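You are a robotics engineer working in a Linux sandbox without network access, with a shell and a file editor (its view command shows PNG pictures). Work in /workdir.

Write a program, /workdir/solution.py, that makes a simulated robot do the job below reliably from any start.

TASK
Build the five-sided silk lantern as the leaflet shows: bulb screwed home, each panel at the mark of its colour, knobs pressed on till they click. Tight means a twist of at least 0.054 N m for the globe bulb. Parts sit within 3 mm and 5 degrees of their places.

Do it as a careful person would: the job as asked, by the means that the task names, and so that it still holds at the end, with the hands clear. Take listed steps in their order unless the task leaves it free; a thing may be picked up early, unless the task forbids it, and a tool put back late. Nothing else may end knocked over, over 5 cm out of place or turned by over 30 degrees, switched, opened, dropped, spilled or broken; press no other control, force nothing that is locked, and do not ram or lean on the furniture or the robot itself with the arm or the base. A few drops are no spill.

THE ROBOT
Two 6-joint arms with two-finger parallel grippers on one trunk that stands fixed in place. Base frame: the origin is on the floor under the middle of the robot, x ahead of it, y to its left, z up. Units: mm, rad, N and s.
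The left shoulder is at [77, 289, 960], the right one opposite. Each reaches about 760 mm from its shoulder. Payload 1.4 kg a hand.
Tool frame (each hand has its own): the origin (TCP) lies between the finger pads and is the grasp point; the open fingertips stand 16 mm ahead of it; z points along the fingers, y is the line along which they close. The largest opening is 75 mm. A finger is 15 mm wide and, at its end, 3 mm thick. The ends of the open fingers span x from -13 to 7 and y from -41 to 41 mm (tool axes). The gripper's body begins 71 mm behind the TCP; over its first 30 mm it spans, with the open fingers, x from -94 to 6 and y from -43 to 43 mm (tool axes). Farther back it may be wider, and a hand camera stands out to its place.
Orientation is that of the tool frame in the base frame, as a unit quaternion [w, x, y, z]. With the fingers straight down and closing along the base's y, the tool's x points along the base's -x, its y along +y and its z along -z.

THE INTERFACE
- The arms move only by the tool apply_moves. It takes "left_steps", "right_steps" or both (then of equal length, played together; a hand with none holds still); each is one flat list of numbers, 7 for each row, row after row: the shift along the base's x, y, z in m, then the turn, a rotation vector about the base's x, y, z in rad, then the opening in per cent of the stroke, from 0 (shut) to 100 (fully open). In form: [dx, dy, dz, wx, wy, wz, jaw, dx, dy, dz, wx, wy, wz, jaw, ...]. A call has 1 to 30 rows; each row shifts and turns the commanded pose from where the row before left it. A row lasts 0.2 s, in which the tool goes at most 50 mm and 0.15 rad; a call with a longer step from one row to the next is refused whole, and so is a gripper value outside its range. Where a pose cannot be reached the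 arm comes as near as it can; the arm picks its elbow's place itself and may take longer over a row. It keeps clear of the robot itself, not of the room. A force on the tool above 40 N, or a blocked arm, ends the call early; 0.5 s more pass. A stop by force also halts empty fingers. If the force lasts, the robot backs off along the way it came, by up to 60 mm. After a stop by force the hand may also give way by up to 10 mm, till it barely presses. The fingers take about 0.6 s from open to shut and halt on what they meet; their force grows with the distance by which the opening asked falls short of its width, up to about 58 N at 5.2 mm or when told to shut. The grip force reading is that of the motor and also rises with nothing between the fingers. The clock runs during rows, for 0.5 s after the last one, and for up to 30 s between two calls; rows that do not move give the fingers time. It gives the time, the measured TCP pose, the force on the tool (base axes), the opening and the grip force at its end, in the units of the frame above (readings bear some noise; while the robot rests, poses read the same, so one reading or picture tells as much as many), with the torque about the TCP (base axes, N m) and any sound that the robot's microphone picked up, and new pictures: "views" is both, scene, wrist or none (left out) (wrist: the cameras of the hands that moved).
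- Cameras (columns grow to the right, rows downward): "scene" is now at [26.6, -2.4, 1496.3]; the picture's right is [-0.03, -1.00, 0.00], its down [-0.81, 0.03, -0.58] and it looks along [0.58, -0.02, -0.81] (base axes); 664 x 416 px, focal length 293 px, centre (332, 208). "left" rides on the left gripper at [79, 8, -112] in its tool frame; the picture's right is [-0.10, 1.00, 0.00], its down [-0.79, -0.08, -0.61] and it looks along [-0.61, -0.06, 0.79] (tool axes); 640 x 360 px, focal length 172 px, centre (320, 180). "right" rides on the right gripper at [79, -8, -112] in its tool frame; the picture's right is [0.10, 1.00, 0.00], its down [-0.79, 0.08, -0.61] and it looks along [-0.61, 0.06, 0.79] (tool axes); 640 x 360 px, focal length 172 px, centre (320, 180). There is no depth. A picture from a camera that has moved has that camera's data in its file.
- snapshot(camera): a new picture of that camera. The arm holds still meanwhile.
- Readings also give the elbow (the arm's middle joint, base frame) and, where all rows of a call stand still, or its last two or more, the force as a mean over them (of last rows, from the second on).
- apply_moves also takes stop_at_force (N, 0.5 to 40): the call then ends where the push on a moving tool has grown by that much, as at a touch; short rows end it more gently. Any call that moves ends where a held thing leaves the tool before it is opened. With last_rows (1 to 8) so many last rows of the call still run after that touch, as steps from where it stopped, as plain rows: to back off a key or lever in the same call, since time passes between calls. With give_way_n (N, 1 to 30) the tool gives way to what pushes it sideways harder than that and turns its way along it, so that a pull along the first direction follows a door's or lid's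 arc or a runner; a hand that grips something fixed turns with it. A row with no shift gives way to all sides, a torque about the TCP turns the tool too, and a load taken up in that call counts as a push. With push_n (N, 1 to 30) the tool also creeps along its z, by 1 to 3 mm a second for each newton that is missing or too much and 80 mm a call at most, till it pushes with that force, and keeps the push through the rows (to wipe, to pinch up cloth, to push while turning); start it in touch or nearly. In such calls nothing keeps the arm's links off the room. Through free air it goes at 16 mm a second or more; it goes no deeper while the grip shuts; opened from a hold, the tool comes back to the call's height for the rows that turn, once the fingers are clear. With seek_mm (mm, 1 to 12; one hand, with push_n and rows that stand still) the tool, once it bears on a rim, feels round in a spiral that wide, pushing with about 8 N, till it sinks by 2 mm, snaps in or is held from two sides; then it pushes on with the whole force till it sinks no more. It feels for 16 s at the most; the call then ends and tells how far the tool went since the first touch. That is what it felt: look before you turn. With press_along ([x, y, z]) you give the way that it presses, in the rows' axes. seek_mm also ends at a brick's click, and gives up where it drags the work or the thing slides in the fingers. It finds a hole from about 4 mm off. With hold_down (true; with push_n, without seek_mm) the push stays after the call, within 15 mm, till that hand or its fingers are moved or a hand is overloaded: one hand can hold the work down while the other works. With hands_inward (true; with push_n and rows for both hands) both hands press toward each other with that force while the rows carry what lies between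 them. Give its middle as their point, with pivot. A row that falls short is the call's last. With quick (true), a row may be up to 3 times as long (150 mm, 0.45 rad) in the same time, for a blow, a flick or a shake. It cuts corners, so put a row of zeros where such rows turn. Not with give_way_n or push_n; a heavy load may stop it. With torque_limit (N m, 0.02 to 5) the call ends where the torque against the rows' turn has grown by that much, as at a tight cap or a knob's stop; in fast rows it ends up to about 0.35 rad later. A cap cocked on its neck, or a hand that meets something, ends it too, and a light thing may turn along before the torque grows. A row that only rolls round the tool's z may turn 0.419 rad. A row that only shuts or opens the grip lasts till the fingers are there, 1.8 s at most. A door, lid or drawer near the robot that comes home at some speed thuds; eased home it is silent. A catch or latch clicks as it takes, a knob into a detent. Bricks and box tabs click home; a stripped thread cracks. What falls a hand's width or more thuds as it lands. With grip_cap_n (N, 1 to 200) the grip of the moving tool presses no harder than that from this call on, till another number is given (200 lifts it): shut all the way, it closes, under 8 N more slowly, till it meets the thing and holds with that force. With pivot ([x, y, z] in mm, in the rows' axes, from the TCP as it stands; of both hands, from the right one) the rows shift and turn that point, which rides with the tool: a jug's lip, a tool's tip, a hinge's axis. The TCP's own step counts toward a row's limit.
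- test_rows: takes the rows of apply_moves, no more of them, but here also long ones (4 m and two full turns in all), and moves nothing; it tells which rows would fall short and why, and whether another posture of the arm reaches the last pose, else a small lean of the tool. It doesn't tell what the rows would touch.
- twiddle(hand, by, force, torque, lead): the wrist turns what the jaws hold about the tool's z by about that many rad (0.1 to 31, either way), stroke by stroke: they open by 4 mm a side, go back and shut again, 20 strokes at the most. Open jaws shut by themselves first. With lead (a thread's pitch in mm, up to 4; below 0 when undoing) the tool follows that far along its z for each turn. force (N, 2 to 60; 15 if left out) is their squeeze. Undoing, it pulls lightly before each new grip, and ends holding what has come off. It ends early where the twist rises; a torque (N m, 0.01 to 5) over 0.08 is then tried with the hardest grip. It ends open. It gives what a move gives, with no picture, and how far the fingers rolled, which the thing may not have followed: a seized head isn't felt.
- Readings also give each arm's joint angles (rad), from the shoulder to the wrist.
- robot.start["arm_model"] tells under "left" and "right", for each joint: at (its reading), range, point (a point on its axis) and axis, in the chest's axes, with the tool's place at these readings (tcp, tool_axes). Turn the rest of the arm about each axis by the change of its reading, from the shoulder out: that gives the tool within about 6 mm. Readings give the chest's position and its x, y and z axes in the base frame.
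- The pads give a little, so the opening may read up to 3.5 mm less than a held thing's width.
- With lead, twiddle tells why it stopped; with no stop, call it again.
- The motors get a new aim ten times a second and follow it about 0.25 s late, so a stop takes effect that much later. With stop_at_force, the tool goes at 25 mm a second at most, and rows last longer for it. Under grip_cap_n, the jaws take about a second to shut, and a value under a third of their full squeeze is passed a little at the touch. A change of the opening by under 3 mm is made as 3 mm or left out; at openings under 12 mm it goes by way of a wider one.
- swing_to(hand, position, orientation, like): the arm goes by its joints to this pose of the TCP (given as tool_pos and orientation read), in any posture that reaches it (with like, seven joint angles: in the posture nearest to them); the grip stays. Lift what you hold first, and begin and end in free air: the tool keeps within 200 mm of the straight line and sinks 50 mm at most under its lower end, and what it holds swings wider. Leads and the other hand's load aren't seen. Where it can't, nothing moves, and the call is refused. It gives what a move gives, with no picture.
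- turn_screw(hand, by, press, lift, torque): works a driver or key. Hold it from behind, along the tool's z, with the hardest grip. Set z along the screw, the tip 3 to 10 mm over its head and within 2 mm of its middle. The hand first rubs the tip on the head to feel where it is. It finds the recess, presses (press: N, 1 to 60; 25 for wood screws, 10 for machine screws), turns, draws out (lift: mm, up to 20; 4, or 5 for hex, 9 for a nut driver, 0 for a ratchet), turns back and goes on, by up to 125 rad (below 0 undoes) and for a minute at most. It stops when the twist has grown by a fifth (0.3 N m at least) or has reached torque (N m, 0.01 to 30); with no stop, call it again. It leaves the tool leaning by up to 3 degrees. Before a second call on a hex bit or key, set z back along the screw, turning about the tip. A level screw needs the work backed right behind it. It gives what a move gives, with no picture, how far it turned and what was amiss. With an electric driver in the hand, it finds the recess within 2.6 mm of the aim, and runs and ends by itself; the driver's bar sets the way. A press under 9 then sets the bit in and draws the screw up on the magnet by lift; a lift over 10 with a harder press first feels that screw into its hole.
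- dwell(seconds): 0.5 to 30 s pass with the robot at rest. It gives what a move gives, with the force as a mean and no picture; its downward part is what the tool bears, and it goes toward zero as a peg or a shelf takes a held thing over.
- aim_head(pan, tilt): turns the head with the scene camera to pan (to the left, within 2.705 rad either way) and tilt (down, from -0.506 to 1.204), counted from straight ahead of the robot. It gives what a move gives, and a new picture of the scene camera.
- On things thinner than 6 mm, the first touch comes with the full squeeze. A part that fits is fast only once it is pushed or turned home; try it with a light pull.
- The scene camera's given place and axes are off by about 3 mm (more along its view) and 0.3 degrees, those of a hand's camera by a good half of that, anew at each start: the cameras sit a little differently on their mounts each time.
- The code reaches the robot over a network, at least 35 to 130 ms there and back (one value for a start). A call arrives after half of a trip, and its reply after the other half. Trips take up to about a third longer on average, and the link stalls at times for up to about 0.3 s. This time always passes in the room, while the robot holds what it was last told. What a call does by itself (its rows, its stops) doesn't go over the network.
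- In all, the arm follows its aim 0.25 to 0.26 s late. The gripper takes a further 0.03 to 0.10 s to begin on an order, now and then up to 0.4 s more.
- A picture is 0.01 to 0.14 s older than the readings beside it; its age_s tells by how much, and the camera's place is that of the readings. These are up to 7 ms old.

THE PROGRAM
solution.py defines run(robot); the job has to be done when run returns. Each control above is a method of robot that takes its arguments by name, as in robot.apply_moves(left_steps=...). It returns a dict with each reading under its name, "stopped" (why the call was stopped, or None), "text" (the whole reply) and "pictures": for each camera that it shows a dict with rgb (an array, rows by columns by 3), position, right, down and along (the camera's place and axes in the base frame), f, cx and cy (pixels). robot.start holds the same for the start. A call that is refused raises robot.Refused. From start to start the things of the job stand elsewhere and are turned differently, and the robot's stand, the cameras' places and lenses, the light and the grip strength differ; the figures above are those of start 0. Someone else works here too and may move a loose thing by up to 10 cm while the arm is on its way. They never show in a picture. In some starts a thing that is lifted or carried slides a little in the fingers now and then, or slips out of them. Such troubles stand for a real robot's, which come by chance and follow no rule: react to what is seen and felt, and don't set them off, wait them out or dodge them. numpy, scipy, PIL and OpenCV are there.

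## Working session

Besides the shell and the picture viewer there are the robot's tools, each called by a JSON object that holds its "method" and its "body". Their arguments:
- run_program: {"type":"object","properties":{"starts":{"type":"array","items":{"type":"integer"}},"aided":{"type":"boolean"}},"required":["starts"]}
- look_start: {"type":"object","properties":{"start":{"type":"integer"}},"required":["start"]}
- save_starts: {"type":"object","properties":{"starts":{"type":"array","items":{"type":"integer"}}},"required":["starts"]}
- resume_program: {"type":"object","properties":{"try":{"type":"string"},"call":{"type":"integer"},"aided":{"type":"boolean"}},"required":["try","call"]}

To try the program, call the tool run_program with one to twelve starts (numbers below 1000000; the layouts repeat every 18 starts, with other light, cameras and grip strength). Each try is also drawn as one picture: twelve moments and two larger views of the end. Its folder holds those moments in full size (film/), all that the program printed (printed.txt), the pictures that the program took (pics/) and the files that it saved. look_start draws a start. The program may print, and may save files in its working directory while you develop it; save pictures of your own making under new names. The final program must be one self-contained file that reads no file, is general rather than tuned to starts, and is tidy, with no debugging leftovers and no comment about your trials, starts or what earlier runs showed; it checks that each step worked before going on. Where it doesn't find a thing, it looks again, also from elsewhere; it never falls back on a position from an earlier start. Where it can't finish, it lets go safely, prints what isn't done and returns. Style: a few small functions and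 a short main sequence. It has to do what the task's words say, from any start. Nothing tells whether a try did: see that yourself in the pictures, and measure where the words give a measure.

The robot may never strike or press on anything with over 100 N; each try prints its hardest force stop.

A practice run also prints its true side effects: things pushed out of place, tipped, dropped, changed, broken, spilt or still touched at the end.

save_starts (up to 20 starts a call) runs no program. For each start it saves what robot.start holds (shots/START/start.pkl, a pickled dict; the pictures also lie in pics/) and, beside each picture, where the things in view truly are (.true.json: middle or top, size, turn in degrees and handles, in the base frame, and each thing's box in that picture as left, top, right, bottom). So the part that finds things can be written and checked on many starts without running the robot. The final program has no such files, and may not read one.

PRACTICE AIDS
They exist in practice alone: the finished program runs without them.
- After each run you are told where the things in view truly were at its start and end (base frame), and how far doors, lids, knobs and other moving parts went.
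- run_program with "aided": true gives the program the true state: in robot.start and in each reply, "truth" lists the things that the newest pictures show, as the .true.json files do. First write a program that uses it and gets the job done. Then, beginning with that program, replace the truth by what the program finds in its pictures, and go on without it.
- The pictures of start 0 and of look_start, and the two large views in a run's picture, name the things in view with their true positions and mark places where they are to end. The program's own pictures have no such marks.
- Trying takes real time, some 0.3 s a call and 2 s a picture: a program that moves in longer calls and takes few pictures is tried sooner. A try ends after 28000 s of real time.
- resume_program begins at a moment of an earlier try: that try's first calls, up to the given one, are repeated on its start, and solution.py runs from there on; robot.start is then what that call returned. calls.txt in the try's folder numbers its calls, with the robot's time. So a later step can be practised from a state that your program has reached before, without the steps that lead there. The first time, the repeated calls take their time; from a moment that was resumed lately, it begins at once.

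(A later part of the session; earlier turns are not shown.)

{"method": "run_program", "body": {"starts": [72,90,74,77,80,83,86,88,73,76,84,89], "aided": true}}

```text
start 72: the program ran to its end; ended at 1694 s after 1033 calls; force stops 0; side effects: none; picture: runs/054_start72/film.png
truly, at the start (base frame, mm): lantern base middle [547.0, -46.0, 770.0], turned -94.0 degrees; grooved post middle [610.0, -222.0, 816.0], turned 175.0 degrees; blue silk panel middle [437.0, -288.0, 801.0], turned -10.0 degrees; grooved post middle [606.0, -267.0, 816.0], turned 175.0 degrees; red silk panel middle [424.0, -364.0, 801.0], turned -10.0 degrees; grooved post middle [603.0, -312.0, 816.0], turned 175.0 degrees; yellow silk panel middle [443.0, -257.0, 801.0], turned -10.0 degrees; grooved post middle [599.0, -357.0, 816.0], turned 175.0 degrees; green silk panel middle [430.0, -328.0, 801.0], turned -10.0 degrees; grooved post middle [595.0, -402.0, 816.0], turned 175.0 degrees; purple silk panel middle [418.0, -395.0, 801.0], turned -10.0 degrees; five-sided crown ring middle [580.0, 177.0, 745.0], turned -89.0 degrees; globe bulb middle [564.0, 357.0, 756.0], turned 150.0 degrees; brass ball knob middle [360.0, 29.0, 750.0], turned -43.0 degrees; brass ball knob middle [457.0, 170.0, 750.0], turned -114.0 degrees; brass ball knob middle [379.0, 136.0, 750.0], turned -147.0 degrees
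truly, at the end (base frame, mm): lantern base middle [412.0, -101.0, 770.0], turned 72.0 degrees; grooved post middle [490.0, -82.0, 832.0], turned 18.0 degrees; blue silk panel middle [455.0, -57.0, 829.0], turned -35.0 degrees; grooved post middle [421.0, -33.0, 832.0], turned 91.0 degrees; red silk panel middle [386.0, -58.0, 829.0], turned 36.0 degrees; grooved post middle [464.0, -163.0, 832.0], turned -54.0 degrees; yellow silk panel middle [365.0, -123.0, 829.0], turned 108.0 degrees; grooved post middle [353.0, -83.0, 832.0], turned 162.0 degrees; green silk panel middle [422.0, -163.0, 829.0], turned 0.0 degrees; grooved post middle [379.0, -163.0, 832.0], turned -126.0 degrees; purple silk panel middle [477.0, -123.0, 829.0], turned 72.0 degrees; five-sided crown ring middle [427.0, -112.0, 890.0], turned -144.0 degrees; globe bulb middle [421.0, -104.0, 818.0], turned 108.0 degrees; brass ball knob middle [491.0, -82.0, 905.0], turned 12.0 degrees; brass ball knob middle [379.0, -163.0, 905.0], turned -133.0 degrees; brass ball knob middle [464.0, -163.0, 905.0], turned -166.0 degrees
28   [apply_moves] stopped in row 7 (right hand): the held thing left the tool; the commanded pose is now the measured one stopped in row 7 (right hand): the held thing left the tool; the commanded po
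Trying again, as the right arm was stopped: stopped in row 7 (right hand): the held thing left the tool; the commanded pose is now the measured one
49   [apply_moves] stopped in row 8 (right hand): the held thing left the tool; the commanded pose is now the measured one stopped in row 8 (right hand): the held thing left the tool; the commanded po
Trying again, as the right arm was stopped: stopped in row 8 (right hand): the held thing left the tool; the commanded pose is now the measured one
66   [apply_moves] stopped in row 11 (right hand): the held thing left the tool; the commanded pose is now the measured one stopped in row 11 (right hand): the held thing left the tool; the commanded 
Trying again, as the right arm was stopped: stopped in row 11 (right hand): the held thing left the tool; the commanded pose is now the measured one
Trying again, as the base is not where it was
90   [apply_moves] stopped in row 11 (right hand): the held thing left the tool; the commanded pose is now the measured one stopped in row 11 (right hand): the held thing left the tool; the commanded 
Trying again, as the right arm was stopped: stopped in row 11 (right hand): the held thing left the tool; the commanded pose is now the measured one
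Trying again, as the post rack is not where it was
806   [apply_moves]  heard: snap
846   [apply_moves]  heard: snap
900   [apply_moves]  heard: snap
944   [apply_moves]  heard: snap
1029   [apply_moves]  heard: snap
The lantern is built.

start 90: the program ran to its end; ended at 2363 s after 1142 calls; force stops 0; side effects: none; picture: runs/054_start90/film.png
truly, at the start (base frame, mm): lantern base middle [547.0, -46.0, 770.0], turned -94.0 degrees; grooved post middle [610.0, -222.0, 816.0], turned 175.0 degrees; blue silk panel middle [437.0, -288.0, 801.0], turned -10.0 degrees; grooved post middle [606.0, -267.0, 816.0], turned 175.0 degrees; red silk panel middle [424.0, -364.0, 801.0], turned -10.0 degrees; grooved post middle [603.0, -312.0, 816.0], turned 175.0 degrees; yellow silk panel middle [443.0, -257.0, 801.0], turned -10.0 degrees; grooved post middle [599.0, -357.0, 816.0], turned 175.0 degrees; green silk panel middle [430.0, -328.0, 801.0], turned -10.0 degrees; grooved post middle [595.0, -402.0, 816.0], turned 175.0 degrees; purple silk panel middle [418.0, -395.0, 801.0], turned -10.0 degrees; five-sided crown ring middle [580.0, 177.0, 745.0], turned -89.0 degrees; globe bulb middle [564.0, 357.0, 756.0], turned 150.0 degrees; brass ball knob middle [360.0, 29.0, 750.0], turned -43.0 degrees; brass ball knob middle [457.0, 170.0, 750.0], turned -114.0 degrees; brass ball knob middle [379.0, 136.0, 750.0], turned -147.0 degrees
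truly, at the end (base frame, mm): lantern base middle [421.0, -113.0, 770.0], turned -73.0 degrees; grooved post middle [582.0, -130.0, 751.0], turned -87.0 degrees; blue silk panel middle [519.0, -71.0, 765.0], turned -45.0 degrees; grooved post middle [464.0, -83.0, 831.0], turned 40.0 degrees; red silk panel middle [422.0, -91.0, 840.0], turned 16.0 degrees; grooved post middle [545.0, -196.0, 751.0], turned -57.0 degrees; yellow silk panel middle [329.0, -87.0, 784.0], turned 59.0 degrees; grooved post middle [383.0, -105.0, 850.0], turned 164.0 degrees; green silk panel middle [522.0, -278.0, 759.0], turned -99.0 degrees; grooved post middle [344.0, -164.0, 792.0], turned -147.0 degrees; purple silk panel middle [538.0, -206.0, 767.0], turned 37.0 degrees; five-sided crown ring middle [441.0, -179.0, 818.0], turned -165.0 degrees; globe bulb middle [411.0, -116.0, 818.0], turned 109.0 degrees; brass ball knob middle [360.0, 29.0, 750.0], turned -43.0 degrees; brass ball knob middle [340.0, -233.0, 749.0], turned -119.0 degrees; brass ball knob middle [388.0, 85.0, 750.0], turned -177.0 degrees
711   [apply_moves]  heard: snap
752   [apply_moves]  heard: snap
Trying again, as the knob is not home
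Trying again, as the ring is not where it was
Trying again, as the ring is not where it was
Trying again, as the ring is not where it was
Trying again, as the ring is not where it was
888   [apply_moves]  heard: snap
925   [apply_moves]  heard: pop
Trying again, as nothing bears the knob
Trying again, as the ring is not where it was
Trying again, as the ring is not where it was
Trying again, as the ring is not where it was
Trying again, as the ring is not where it was
Trying again, as the ring is not where it was
Trying again, as the ring is not where it was
Trying again, as the ring is not where it was
Trying again, as the ring is not where it was
Trying again, as the ring is not where it was
Trying again, as the ring is not where it was
Giving up, as the ring is not where it was. Not done: pressing on the knobs.

start 74: the program ran to its end; ended at 1268 s after 770 calls; force stops 0; side effects: none; picture: runs/054_start74/film.png
truly, at the start (base frame, mm): lantern base middle [385.0, -187.0, 770.0], turned -173.0 degrees; grooved post middle [513.0, -349.0, 816.0], turned 180.0 degrees; blue silk panel middle [376.0, -417.0, 801.0], turned 1.0 degrees; grooved post middle [513.0, -394.0, 816.0], turned 180.0 degrees; red silk panel middle [377.0, -494.0, 801.0], turned 1.0 degrees; grooved post middle [512.0, -439.0, 816.0], turned 180.0 degrees; yellow silk panel middle [375.0, -386.0, 801.0], turned 1.0 degrees; grooved post middle [512.0, -484.0, 816.0], turned 180.0 degrees; green silk panel middle [376.0, -458.0, 801.0], turned 1.0 degrees; grooved post middle [512.0, -529.0, 816.0], turned 180.0 degrees; purple silk panel middle [378.0, -525.0, 801.0], turned 1.0 degrees; five-sided crown ring middle [462.0, 75.0, 745.0], turned -90.0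 degrees; globe bulb middle [445.0, 250.0, 756.0], turned 75.0 degrees; brass ball knob middle [333.0, 23.0, 750.0], turned 107.0 degrees; brass ball knob middle [319.0, -32.0, 750.0], turned -75.0 degrees; brass ball knob middle [276.0, 38.0, 750.0], turned -139.0 degrees
truly, at the end (base frame, mm): lantern base middle [326.0, -151.0, 770.0], turned -121.0 degrees; grooved post middle [371.0, -99.0, 832.0], turned 42.0 degrees; blue silk panel middle [375.0, -141.0, 829.0], turned 95.0 degrees; grooved post middle [379.0, -183.0, 832.0], turned -31.0 degrees; red silk panel middle [330.0, -89.0, 829.0], turned -13.0 degrees; grooved post middle [289.0, -79.0, 832.0], turned 114.0 degrees; yellow silk panel middle [266.0, -117.0, 829.0], turned 59.0 degrees; grooved post middle [301.0, -216.0, 832.0], turned -103.0 degrees; green silk panel middle [273.0, -184.0, 829.0], turned -49.0 degrees; grooved post middle [245.0, -152.0, 832.0], turned -175.0 degrees; purple silk panel middle [339.0, -200.0, 829.0], turned 23.0 degrees; five-sided crown ring middle [324.0, -140.0, 890.0], turned -49.0 degrees; globe bulb middle [317.0, -146.0, 818.0], turned 74.0 degrees; brass ball knob middle [379.0, -183.0, 905.0], turned -116.0 degrees; brass ball knob middle [245.0, -152.0, 905.0], turned -54.0 degrees; brass ball knob middle [371.0, -99.0, 905.0], turned 119.0 degrees
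626   [apply_moves]  heard: snap
666   [apply_moves]  heard: snap
699   [apply_moves]  heard: snap
734   [apply_moves]  heard: snap
766   [apply_moves]  heard: snap
The lantern is built.

start 77: the program ran to its end; ended at 1245 s after 740 calls; force stops 0; side effects: none; picture: runs/054_start77/film.png
truly, at the start (base frame, mm): lantern base middle [383.0, -102.0, 770.0], turned 89.0 degrees; grooved post middle [487.0, -286.0, 816.0], turned -172.0 degrees; blue silk panel middle [325.0, -359.0, 801.0], turned 5.0 degrees; grooved post middle [493.0, -331.0, 816.0], turned -172.0 degrees; red silk panel middle [331.0, -435.0, 801.0], turned 5.0 degrees; grooved post middle [500.0, -375.0, 816.0], turned -172.0 degrees; yellow silk panel middle [322.0, -328.0, 801.0], turned 5.0 degrees; grooved post middle [506.0, -420.0, 816.0], turned -172.0 degrees; green silk panel middle [328.0, -400.0, 801.0], turned 5.0 degrees; grooved post middle [512.0, -465.0, 816.0], turned -172.0 degrees; purple silk panel middle [334.0, -467.0, 801.0], turned 5.0 degrees; five-sided crown ring middle [459.0, 109.0, 745.0], turned -90.0 degrees; globe bulb middle [456.0, 291.0, 756.0], turned -93.0 degrees; brass ball knob middle [271.0, 33.0, 750.0], turned -7.0 degrees; brass ball knob middle [341.0, 55.0, 750.0], turned 126.0 degrees; brass ball knob middle [344.0, 112.0, 750.0], turned -35.0 degrees
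truly, at the end (base frame, mm): lantern base middle [347.0, -115.0, 770.0], turned 94.0 degrees; grooved post middle [412.0, -68.0, 832.0], turned 40.0 degrees; blue silk panel middle [312.0, -152.0, 829.0], turned -50.0 degrees; grooved post middle [418.0, -153.0, 832.0], turned -32.0 degrees; red silk panel middle [378.0, -169.0, 829.0], turned 22.0 degrees; grooved post middle [329.0, -48.0, 832.0], turned 111.0 degrees; yellow silk panel middle [415.0, -111.0, 829.0], turned 94.0 degrees; grooved post middle [339.0, -185.0, 832.0], turned -104.0 degrees; green silk panel middle [371.0, -58.0, 829.0], turned -14.0 degrees; grooved post middle [285.0, -120.0, 832.0], turned -176.0 degrees; purple silk panel middle [306.0, -84.0, 829.0], turned 58.0 degrees; five-sided crown ring middle [363.0, -109.0, 890.0], turned -50.0 degrees; globe bulb middle [357.0, -115.0, 818.0], turned 89.0 degrees; brass ball knob middle [412.0, -68.0, 905.0], turned -50.0 degrees; brass ball knob middle [339.0, -185.0, 905.0], turned -98.0 degrees; brass ball knob middle [285.0, -120.0, 905.0], turned -49.0 degrees
582   [apply_moves]  heard: snap
620   [apply_moves]  heard: snap
658   [apply_moves]  heard: snap
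697   [apply_moves]  heard: snap
736   [apply_moves]  heard: snap
The lantern is built.

start 80: the program ran to its end; ended at 1266 s after 772 calls; force stops 1, the hardest at 40 N; side effects: none; picture: runs/054_start80/film.png
truly, at the start (base frame, mm): lantern base middle [394.0, -98.0, 770.0], turned -91.0 degrees; grooved post middle [445.0, -245.0, 816.0], turned 176.0 degrees; blue silk panel middle [311.0, -389.0, 801.0], turned 2.0 degrees; grooved post middle [442.0, -290.0, 816.0], turned 176.0 degrees; red silk panel middle [313.0, -466.0, 801.0], turned 2.0 degrees; grooved post middle [439.0, -335.0, 816.0], turned 176.0 degrees; yellow silk panel middle [310.0, -358.0, 801.0], turned 2.0 degrees; grooved post middle [436.0, -380.0, 816.0], turned 176.0 degrees; green silk panel middle [312.0, -430.0, 801.0], turned 2.0 degrees; grooved post middle [433.0, -425.0, 816.0], turned 176.0 degrees; purple silk panel middle [314.0, -497.0, 801.0], turned 2.0 degrees; five-sided crown ring middle [397.0, 122.0, 745.0], turned -92.0 degrees; globe bulb middle [288.0, 293.0, 757.0], turned -65.0 degrees; brass ball knob middle [253.0, -88.0, 750.0], turned 9.0 degrees; brass ball knob middle [251.0, -25.0, 750.0], turned -175.0 degrees; brass ball knob middle [242.0, 73.0, 750.0], turned -83.0 degrees
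truly, at the end (base frame, mm): lantern base middle [367.0, -126.0, 770.0], turned -125.0 degrees; grooved post middle [416.0, -76.0, 832.0], turned 38.0 degrees; blue silk panel middle [417.0, -119.0, 829.0], turned 91.0 degrees; grooved post middle [418.0, -161.0, 832.0], turned -36.0 degrees; red silk panel middle [375.0, -64.0, 829.0], turned -17.0 degrees; grooved post middle [335.0, -52.0, 832.0], turned 109.0 degrees; yellow silk panel middle [310.0, -87.0, 829.0], turned 55.0 degrees; grooved post middle [338.0, -189.0, 832.0], turned -107.0 degrees; green silk panel middle [312.0, -155.0, 829.0], turned -53.0 degrees; grooved post middle [287.0, -122.0, 832.0], turned -179.0 degrees; purple silk panel middle [377.0, -175.0, 829.0], turned 19.0 degrees; five-sided crown ring middle [366.0, -125.0, 890.0], turned -124.0 degrees; globe bulb middle [359.0, -120.0, 818.0], turned 9.0 degrees; brass ball knob middle [338.0, -189.0, 905.0], turned 176.0 degrees; brass ball knob middle [416.0, -77.0, 905.0], turned 140.0 degrees; brass ball knob middle [418.0, -161.0, 905.0], turned 129.0 degrees
415   [apply_moves] stopped in row 9 (right hand): the force on the tool passed its limit at 40 N (the readings are from after the stop); the commanded pose is now the measured one stopped in row 9 (r
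Trying again, as the right arm was stopped: stopped in row 9 (right hand): the force on the tool passed its limit at 40 N (the readings are from after the stop); the c
621   [apply_moves]  heard: snap
654   [apply_moves]  heard: snap
697   [apply_moves]  heard: snap
734   [apply_moves]  heard: snap
768   [apply_moves]  heard: snap
The lantern is built.

start 83: the program ran to its end; ended at 1144 s after 714 calls; force stops 0; side effects: none; picture: runs/054_start83/film.png
truly, at the start (base frame, mm): lantern base middle [490.0, -120.0, 770.0], turned -90.0 degrees; grooved post middle [549.0, -274.0, 816.0], turned 176.0 degrees; blue silk panel middle [339.0, -306.0, 801.0], turned 7.0 degrees; grooved post middle [546.0, -319.0, 816.0], turned 176.0 degrees; red silk panel middle [348.0, -382.0, 801.0], turned 7.0 degrees; grooved post middle [542.0, -364.0, 816.0], turned 176.0 degrees; yellow silk panel middle [335.0, -275.0, 801.0], turned 7.0 degrees; grooved post middle [539.0, -408.0, 816.0], turned 176.0 degrees; green silk panel middle [344.0, -347.0, 801.0], turned 7.0 degrees; grooved post middle [535.0, -453.0, 816.0], turned 176.0 degrees; purple silk panel middle [352.0, -414.0, 801.0], turned 7.0 degrees; five-sided crown ring middle [502.0, 89.0, 745.0], turned 178.0 degrees; globe bulb middle [537.0, 308.0, 756.0], turned 112.0 degrees; brass ball knob middle [367.0, 10.0, 750.0], turned 1.0 degrees; brass ball knob middle [327.0, -55.0, 750.0], turned -90.0 degrees; brass ball knob middle [347.0, 77.0, 750.0], turned 73.0 degrees
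truly, at the end (base frame, mm): lantern base middle [410.0, -137.0, 770.0], turned -76.0 degrees; grooved post middle [470.0, -122.0, 832.0], turned 14.0 degrees; blue silk panel middle [437.0, -94.0, 829.0], turned -39.0 degrees; grooved post middle [405.0, -67.0, 832.0], turned 86.0 degrees; red silk panel middle [369.0, -90.0, 829.0], turned 32.0 degrees; grooved post middle [439.0, -200.0, 832.0], turned -58.0 degrees; yellow silk panel middle [344.0, -154.0, 829.0], turned 104.0 degrees; grooved post middle [334.0, -112.0, 832.0], turned 158.0 degrees; green silk panel middle [396.0, -198.0, 829.0], turned -4.0 degrees; grooved post middle [354.0, -195.0, 832.0], turned -130.0 degrees; purple silk panel middle [455.0, -161.0, 829.0], turned 68.0 degrees; five-sided crown ring middle [395.0, -146.0, 890.0], turned 140.0 degrees; globe bulb middle [400.0, -139.0, 818.0], turned 90.0 degrees; brass ball knob middle [470.0, -122.0, 905.0], turned -6.0 degrees; brass ball knob middle [405.0, -67.0, 905.0], turned 113.0 degrees; brass ball knob middle [439.0, -200.0, 905.0], turned 37.0 degrees
563   [apply_moves]  heard: snap
599   [apply_moves]  heard: snap
638   [apply_moves]  heard: snap
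677   [apply_moves]  heard: snap
710   [apply_moves]  heard: snap
The lantern is built.

start 86: the program ran to its end; ended at 1181 s after 753 calls; force stops 0; side effects: none; picture: runs/054_start86/film.png
truly, at the start (base frame, mm): lantern base middle [431.0, -105.0, 770.0], turned -94.0 degrees; grooved post middle [471.0, -295.0, 816.0], turned -171.0 degrees; blue silk panel middle [335.0, -298.0, 801.0], turned 4.0 degrees; grooved post middle [478.0, -339.0, 816.0], turned -171.0 degrees; red silk panel middle [340.0, -375.0, 801.0], turned 4.0 degrees; grooved post middle [485.0, -383.0, 816.0], turned -171.0 degrees; yellow silk panel middle [333.0, -267.0, 801.0], turned 4.0 degrees; grooved post middle [492.0, -428.0, 816.0], turned -171.0 degrees; green silk panel middle [338.0, -339.0, 801.0], turned 4.0 degrees; grooved post middle [499.0, -472.0, 816.0], turned -171.0 degrees; purple silk panel middle [342.0, -406.0, 801.0], turned 4.0 degrees; five-sided crown ring middle [456.0, 196.0, 745.0], turned -86.0 degrees; globe bulb middle [316.0, 399.0, 756.0], turned 156.0 degrees; brass ball knob middle [290.0, 62.0, 750.0], turned 74.0 degrees; brass ball knob middle [239.0, 60.0, 750.0], turned -66.0 degrees; brass ball knob middle [321.0, 119.0, 750.0], turned 175.0 degrees
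truly, at the end (base frame, mm): lantern base middle [362.0, -122.0, 770.0], turned -119.0 degrees; grooved post middle [406.0, -68.0, 832.0], turned 43.0 degrees; blue silk panel middle [411.0, -109.0, 829.0], turned 98.0 degrees; grooved post middle [417.0, -152.0, 832.0], turned -28.0 degrees; red silk panel middle [363.0, -60.0, 829.0], turned -11.0 degrees; grooved post middle [322.0, -52.0, 832.0], turned 115.0 degrees; yellow silk panel middle [302.0, -88.0, 829.0], turned 61.0 degrees; grooved post middle [340.0, -188.0, 832.0], turned -101.0 degrees; green silk panel middle [310.0, -157.0, 829.0], turned -47.0 degrees; grooved post middle [282.0, -126.0, 832.0], turned -172.0 degrees; purple silk panel middle [378.0, -170.0, 829.0], turned 25.0 degrees; five-sided crown ring middle [360.0, -111.0, 890.0], turned -46.0 degrees; globe bulb middle [353.0, -117.0, 818.0], turned 116.0 degrees; brass ball knob middle [417.0, -152.0, 905.0], turned 43.0 degrees; brass ball knob middle [405.0, -68.0, 905.0], turned -113.0 degrees; brass ball knob middle [340.0, -188.0, 905.0], turned 143.0 degrees
601   [apply_moves]  heard: snap
642   [apply_moves]  heard: snap
675   [apply_moves]  heard: snap
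716   [apply_moves]  heard: snap
749   [apply_moves]  heard: snap
The lantern is built.

start 88: the program ran to its end; ended at 1442 s after 244 calls; force stops 0; side effects: ln bulb on the floor; picture: runs/054_start88/film.png
truly, at the start (base frame, mm): lantern base middle [426.0, -31.0, 770.0], turned -88.0 degrees; grooved post middle [545.0, -253.0, 816.0], turned -177.0 degrees; blue silk panel middle [369.0, -272.0, 801.0], turned 6.0 degrees; grooved post middle [547.0, -298.0, 816.0], turned -177.0 degrees; red silk panel middle [377.0, -348.0, 801.0], turned 6.0 degrees; grooved post middle [550.0, -343.0, 816.0], turned -177.0 degrees; yellow silk panel middle [366.0, -240.0, 801.0], turned 6.0 degrees; grooved post middle [552.0, -388.0, 816.0], turned -177.0 degrees; green silk panel middle [373.0, -312.0, 801.0], turned 6.0 degrees; grooved post middle [554.0, -433.0, 816.0], turned -177.0 degrees; purple silk panel middle [381.0, -379.0, 801.0], turned 6.0 degrees; five-sided crown ring middle [512.0, 179.0, 745.0], turned -89.0 degrees; globe bulb middle [548.0, 346.0, 756.0], turned 94.0 degrees; brass ball knob middle [370.0, 132.0, 750.0], turned -56.0 degrees; brass ball knob middle [390.0, 190.0, 750.0], turned 63.0 degrees; brass ball knob middle [328.0, 142.0, 750.0], turned 79.0 degrees
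truly, at the end (base frame, mm): lantern base middle [379.0, -103.0, 770.0], turned -70.0 degrees; grooved post middle [545.0, -253.0, 816.0], turned -177.0 degrees; blue silk panel middle [369.0, -272.0, 801.0], turned 6.0 degrees; grooved post middle [547.0, -298.0, 816.0], turned -177.0 degrees; red silk panel middle [377.0, -348.0, 801.0], turned 6.0 degrees; grooved post middle [550.0, -343.0, 816.0], turned -177.0 degrees; yellow silk panel middle [366.0, -240.0, 801.0], turned 6.0 degrees; grooved post middle [552.0, -388.0, 816.0], turned -177.0 degrees; green silk panel middle [373.0, -312.0, 801.0], turned 6.0 degrees; grooved post middle [554.0, -433.0, 816.0], turned -177.0 degrees; purple silk panel middle [381.0, -379.0, 801.0], turned 6.0 degrees; five-sided crown ring middle [512.0, 179.0, 745.0], turned -89.0 degrees; brass ball knob middle [370.0, 132.0, 750.0], turned -56.0 degrees; brass ball knob middle [390.0, 190.0, 750.0], turned 63.0 degrees; brass ball knob middle [328.0, 142.0, 750.0], turned 79.0 degrees; brass ball knob middle [390.0, 292.0, 750.0], turned 119.0 degrees
Trying again, as no grasp takes the bulb to its place
Trying again, as the bulb is not home
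Trying again, as the bulb is not where it was
Trying again, as the bulb is not where it was
Trying again, as the bulb is not where it was
135   [apply_moves]  heard: thud
Trying again, as the bulb is not where it was
Trying again, as no grasp takes the bulb to its place
Trying again, as no grasp takes the bulb to its place
Trying again, as the bulb is not where it was
Trying again, as the bulb is not where it was
Trying again, as no grasp takes the bulb to its place
Giving up, as the fingers missed the bulb. Not done: screwing in the bulb, setting the posts, setting the panels, setting the ring, pressing on the knobs.

start 73: the program ran to its end; ended at 1142 s after 700 calls; force stops 0; side effects: none; picture: runs/054_start73/film.png
truly, at the start (base frame, mm): lantern base middle [378.0, -112.0, 770.0], turned 84.0 degrees; grooved post middle [456.0, -280.0, 816.0], turned 172.0 degrees; blue silk panel middle [306.0, -347.0, 801.0], turned 12.0 degrees; grooved post middle [449.0, -324.0, 816.0], turned 172.0 degrees; red silk panel middle [322.0, -422.0, 801.0], turned 12.0 degrees; grooved post middle [442.0, -369.0, 816.0], turned 172.0 degrees; yellow silk panel middle [299.0, -316.0, 801.0], turned 12.0 degrees; grooved post middle [436.0, -413.0, 816.0], turned 172.0 degrees; green silk panel middle [314.0, -387.0, 801.0], turned 12.0 degrees; grooved post middle [429.0, -458.0, 816.0], turned 172.0 degrees; purple silk panel middle [329.0, -453.0, 801.0], turned 12.0 degrees; five-sided crown ring middle [386.0, 137.0, 745.0], turned -102.0 degrees; globe bulb middle [391.0, 316.0, 756.0], turned 115.0 degrees; brass ball knob middle [189.0, -122.0, 750.0], turned -76.0 degrees; brass ball knob middle [241.0, 152.0, 750.0], turned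 -52.0 degrees; brass ball knob middle [236.0, 61.0, 750.0], turned -118.0 degrees
truly, at the end (base frame, mm): lantern base middle [348.0, -115.0, 770.0], turned 77.0 degrees; grooved post middle [424.0, -90.0, 832.0], turned 23.0 degrees; blue silk panel middle [304.0, -140.0, 829.0], turned 113.0 degrees; grooved post middle [352.0, -45.0, 832.0], turned 95.0 degrees; red silk panel middle [362.0, -176.0, 829.0], turned 5.0 degrees; grooved post middle [405.0, -172.0, 832.0], turned -49.0 degrees; yellow silk panel middle [415.0, -131.0, 829.0], turned 76.0 degrees; grooved post middle [288.0, -101.0, 832.0], turned 167.0 degrees; green silk panel middle [388.0, -67.0, 829.0], turned -31.0 degrees; grooved post middle [321.0, -179.0, 832.0], turned -121.0 degrees; purple silk panel middle [319.0, -73.0, 829.0], turned 41.0 degrees; five-sided crown ring middle [364.0, -124.0, 890.0], turned -139.0 degrees; globe bulb middle [358.0, -117.0, 818.0], turned 56.0 degrees; brass ball knob middle [321.0, -179.0, 905.0], turned 47.0 degrees; brass ball knob middle [405.0, -172.0, 905.0], turned -110.0 degrees; brass ball knob middle [424.0, -90.0, 905.0], turned -163.0 degrees
538   [apply_moves]  heard: snap
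577   [apply_moves]  heard: snap
621   [apply_moves]  heard: snap
657   [apply_moves]  heard: snap
696   [apply_moves]  heard: snap
The lantern is built.

start 76: the program ran to its end; ended at 921 s after 560 calls; force stops 0; side effects: none; picture: runs/054_start76/film.png
truly, at the start (base frame, mm): lantern base middle [488.0, 45.0, 770.0], turned -84.0 degrees; grooved post middle [559.0, -179.0, 816.0], turned -177.0 degrees; blue silk panel middle [408.0, -182.0, 801.0], turned 27.0 degrees; grooved post middle [561.0, -224.0, 816.0], turned -177.0 degrees; red silk panel middle [443.0, -250.0, 801.0], turned 27.0 degrees; grooved post middle [563.0, -269.0, 816.0], turned -177.0 degrees; yellow silk panel middle [394.0, -154.0, 801.0], turned 27.0 degrees; grooved post middle [565.0, -314.0, 816.0], turned -177.0 degrees; green silk panel middle [427.0, -218.0, 801.0], turned 27.0 degrees; grooved post middle [567.0, -359.0, 816.0], turned -177.0 degrees; purple silk panel middle [458.0, -278.0, 801.0], turned 27.0 degrees; five-sided crown ring middle [523.0, 287.0, 745.0], turned 94.0 degrees; globe bulb middle [499.0, 422.0, 756.0], turned -120.0 degrees; brass ball knob middle [323.0, 63.0, 750.0], turned -137.0 degrees; brass ball knob middle [334.0, 126.0, 750.0], turned 153.0 degrees; brass ball knob middle [299.0, 185.0, 750.0], turned -99.0 degrees
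truly, at the end (base frame, mm): lantern base middle [425.0, 0.0, 770.0], turned -58.0 degrees; grooved post middle [477.0, 33.0, 832.0], turned 32.0 degrees; blue silk panel middle [460.0, -209.0, 801.0], turned 26.0 degrees; grooved post middle [399.0, 64.0, 832.0], turned 103.0 degrees; red silk panel middle [490.0, -274.0, 801.0], turned 26.0 degrees; grooved post middle [472.0, -52.0, 832.0], turned -39.0 degrees; yellow silk panel middle [367.0, -37.0, 829.0], turned 122.0 degrees; grooved post middle [344.0, -1.0, 832.0], turned 175.0 degrees; green silk panel middle [474.0, -242.0, 801.0], turned 26.0 degrees; grooved post middle [390.0, -73.0, 832.0], turned -112.0 degrees; purple silk panel middle [503.0, -299.0, 801.0], turned 26.0 degrees; five-sided crown ring middle [523.0, 287.0, 745.0], turned 94.0 degrees; globe bulb middle [416.0, -6.0, 818.0], turned -178.0 degrees; brass ball knob middle [332.0, 262.0, 750.0], turned 44.0 degrees; brass ball knob middle [334.0, 126.0, 750.0], turned 153.0 degrees; brass ball knob middle [299.0, 185.0, 750.0], turned -99.0 degrees
Trying again, as the fingers missed the blue panel
Trying again, as the fingers missed the blue panel
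Trying again, as the fingers missed the blue panel
Trying again, as the fingers missed the blue panel
Trying again, as the fingers missed the blue panel
Trying again, as the fingers missed the blue panel
Trying again, as the fingers missed the blue panel
Trying again, as the fingers missed the blue panel
Trying again, as the fingers missed the blue panel
Trying again, as the fingers missed the blue panel
Trying again, as the fingers missed the blue panel
Giving up, as the fingers missed the blue panel. Not done: setting the panels, setting the ring, pressing on the knobs.

start 84: the program ran to its end; ended at 731 s after 356 calls; force stops 0; side effects: none; picture: runs/054_start84/film.png
truly, at the start (base frame, mm): lantern base middle [347.0, 73.0, 770.0], turned 2.0 degrees; grooved post middle [425.0, -71.0, 816.0], turned -172.0 degrees; blue silk panel middle [296.0, -148.0, 801.0], turned 14.0 degrees; grooved post middle [432.0, -116.0, 816.0], turned -172.0 degrees; red silk panel middle [315.0, -222.0, 801.0], turned 14.0 degrees; grooved post middle [438.0, -160.0, 816.0], turned -172.0 degrees; yellow silk panel middle [289.0, -118.0, 801.0], turned 14.0 degrees; grooved post middle [445.0, -205.0, 816.0], turned -172.0 degrees; green silk panel middle [306.0, -187.0, 801.0], turned 14.0 degrees; grooved post middle [451.0, -250.0, 816.0], turned -172.0 degrees; purple silk panel middle [323.0, -253.0, 801.0], turned 14.0 degrees; five-sided crown ring middle [391.0, 306.0, 745.0], turned -179.0 degrees; globe bulb middle [450.0, 468.0, 756.0], turned -29.0 degrees; brass ball knob middle [203.0, 133.0, 750.0], turned 167.0 degrees; brass ball knob middle [241.0, 238.0, 750.0], turned -89.0 degrees; brass ball knob middle [193.0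, 228.0, 750.0], turned -155.0 degrees
truly, at the end (base frame, mm): lantern base middle [284.0, 25.0, 770.0], turned 21.0 degrees; grooved post middle [343.0, 62.0, 832.0], turned 39.0 degrees; blue silk panel middle [296.0, -148.0, 801.0], turned 14.0 degrees; grooved post middle [261.0, 83.0, 832.0], turned 111.0 degrees; red silk panel middle [315.0, -222.0, 801.0], turned 14.0 degrees; grooved post middle [348.0, -23.0, 832.0], turned -32.0 degrees; yellow silk panel middle [289.0, -118.0, 801.0], turned 14.0 degrees; grooved post middle [422.0, -209.0, 819.0], turned -162.0 degrees; green silk panel middle [306.0, -187.0, 801.0], turned 14.0 degrees; grooved post middle [451.0, -250.0, 816.0], turned -172.0 degrees; purple silk panel middle [323.0, -253.0, 801.0], turned 14.0 degrees; five-sided crown ring middle [391.0, 306.0, 745.0], turned -179.0 degrees; globe bulb middle [287.0, 16.0, 818.0], turned 71.0 degrees; brass ball knob middle [203.0, 133.0, 750.0], turned 167.0 degrees; brass ball knob middle [241.0, 238.0, 750.0], turned -89.0 degrees; brass ball knob middle [193.0, 228.0, 750.0], turned -155.0 degrees
287   [apply_moves] stopped in row 6 (right hand): the held thing left the tool; the commanded pose is now the measured one stopped in row 6 (right hand): the held thing left the tool; the commanded p
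Trying again, as the right arm was stopped: stopped in row 6 (right hand): the held thing left the tool; the commanded pose is now the measured one
Trying again, as the post is not where it was
Trying again, as the post is not where it was
Trying again, as the post is not where it was
Trying again, as the post is not where it was
Trying again, as the post is not where it was
Trying again, as the post is not where it was
Trying again, as the post is not where it was
Trying again, as the post is not where it was
Trying again, as the post is not where it was
Trying again, as the post is not where it was
Giving up, as the post is not where it was. Not done: setting the posts, setting the panels, setting the ring, pressing on the knobs.

start 89: the program ran to its end; ended at 1294 s after 774 calls; force stops 0; side effects: none; picture: runs/054_start89/film.png
truly, at the start (base frame, mm): lantern base middle [460.0, 6.0, 770.0], turned -178.0 degrees; grooved post middle [563.0, -144.0, 816.0], turned 180.0 degrees; blue silk panel middle [446.0, -180.0, 801.0], turned -23.0 degrees; grooved post middle [563.0, -189.0, 816.0], turned 180.0 degrees; red silk panel middle [416.0, -250.0, 801.0], turned -23.0 degrees; grooved post middle [563.0, -234.0, 816.0], turned 180.0 degrees; yellow silk panel middle [459.0, -151.0, 801.0], turned -23.0 degrees; grooved post middle [562.0, -279.0, 816.0], turned 180.0 degrees; green silk panel middle [430.0, -217.0, 801.0], turned -23.0 degrees; grooved post middle [562.0, -324.0, 816.0], turned 180.0 degrees; purple silk panel middle [404.0, -279.0, 801.0], turned -23.0 degrees; five-sided crown ring middle [564.0, 280.0, 745.0], turned -90.0 degrees; globe bulb middle [579.0, 412.0, 756.0], turned -108.0 degrees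; brass ball knob middle [432.0, 248.0, 750.0], turned 71.0 degrees; brass ball knob middle [416.0, 164.0, 750.0], turned 169.0 degrees; brass ball knob middle [359.0, 193.0, 750.0], turned 0.0 degrees
truly, at the end (base frame, mm): lantern base middle [418.0, -9.0, 770.0], turned 150.0 degrees; grooved post middle [488.0, 29.0, 832.0], turned 24.0 degrees; blue silk panel middle [429.0, -59.0, 829.0], turned 7.0 degrees; grooved post middle [415.0, 72.0, 832.0], turned 96.0 degrees; red silk panel middle [480.0, -12.0, 829.0], turned 78.0 degrees; grooved post middle [471.0, -54.0, 832.0], turned -48.0 degrees; yellow silk panel middle [452.0, 50.0, 829.0], turned -30.0 degrees; grooved post middle [352.0, 15.0, 832.0], turned 168.0 degrees; green silk panel middle [384.0, 44.0, 829.0], turned 42.0 degrees; grooved post middle [387.0, -63.0, 832.0], turned -120.0 degrees; purple silk panel middle [369.0, -25.0, 829.0], turned 114.0 degrees; five-sided crown ring middle [429.0, -7.0, 890.0], turned -138.0 degrees; globe bulb middle [423.0, 0.0, 818.0], turned -138.0 degrees; brass ball knob middle [387.0, -63.0, 905.0], turned 77.0 degrees; brass ball knob middle [488.0, 29.0, 905.0], turned 144.0 degrees; brass ball knob middle [471.0, -54.0, 905.0], turned -9.0 degrees
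613   [apply_moves]  heard: snap
648   [apply_moves]  heard: snap
694   [apply_moves]  heard: snap
728   [apply_moves]  heard: snap
770   [apply_moves]  heard: snap
The lantern is built.
```

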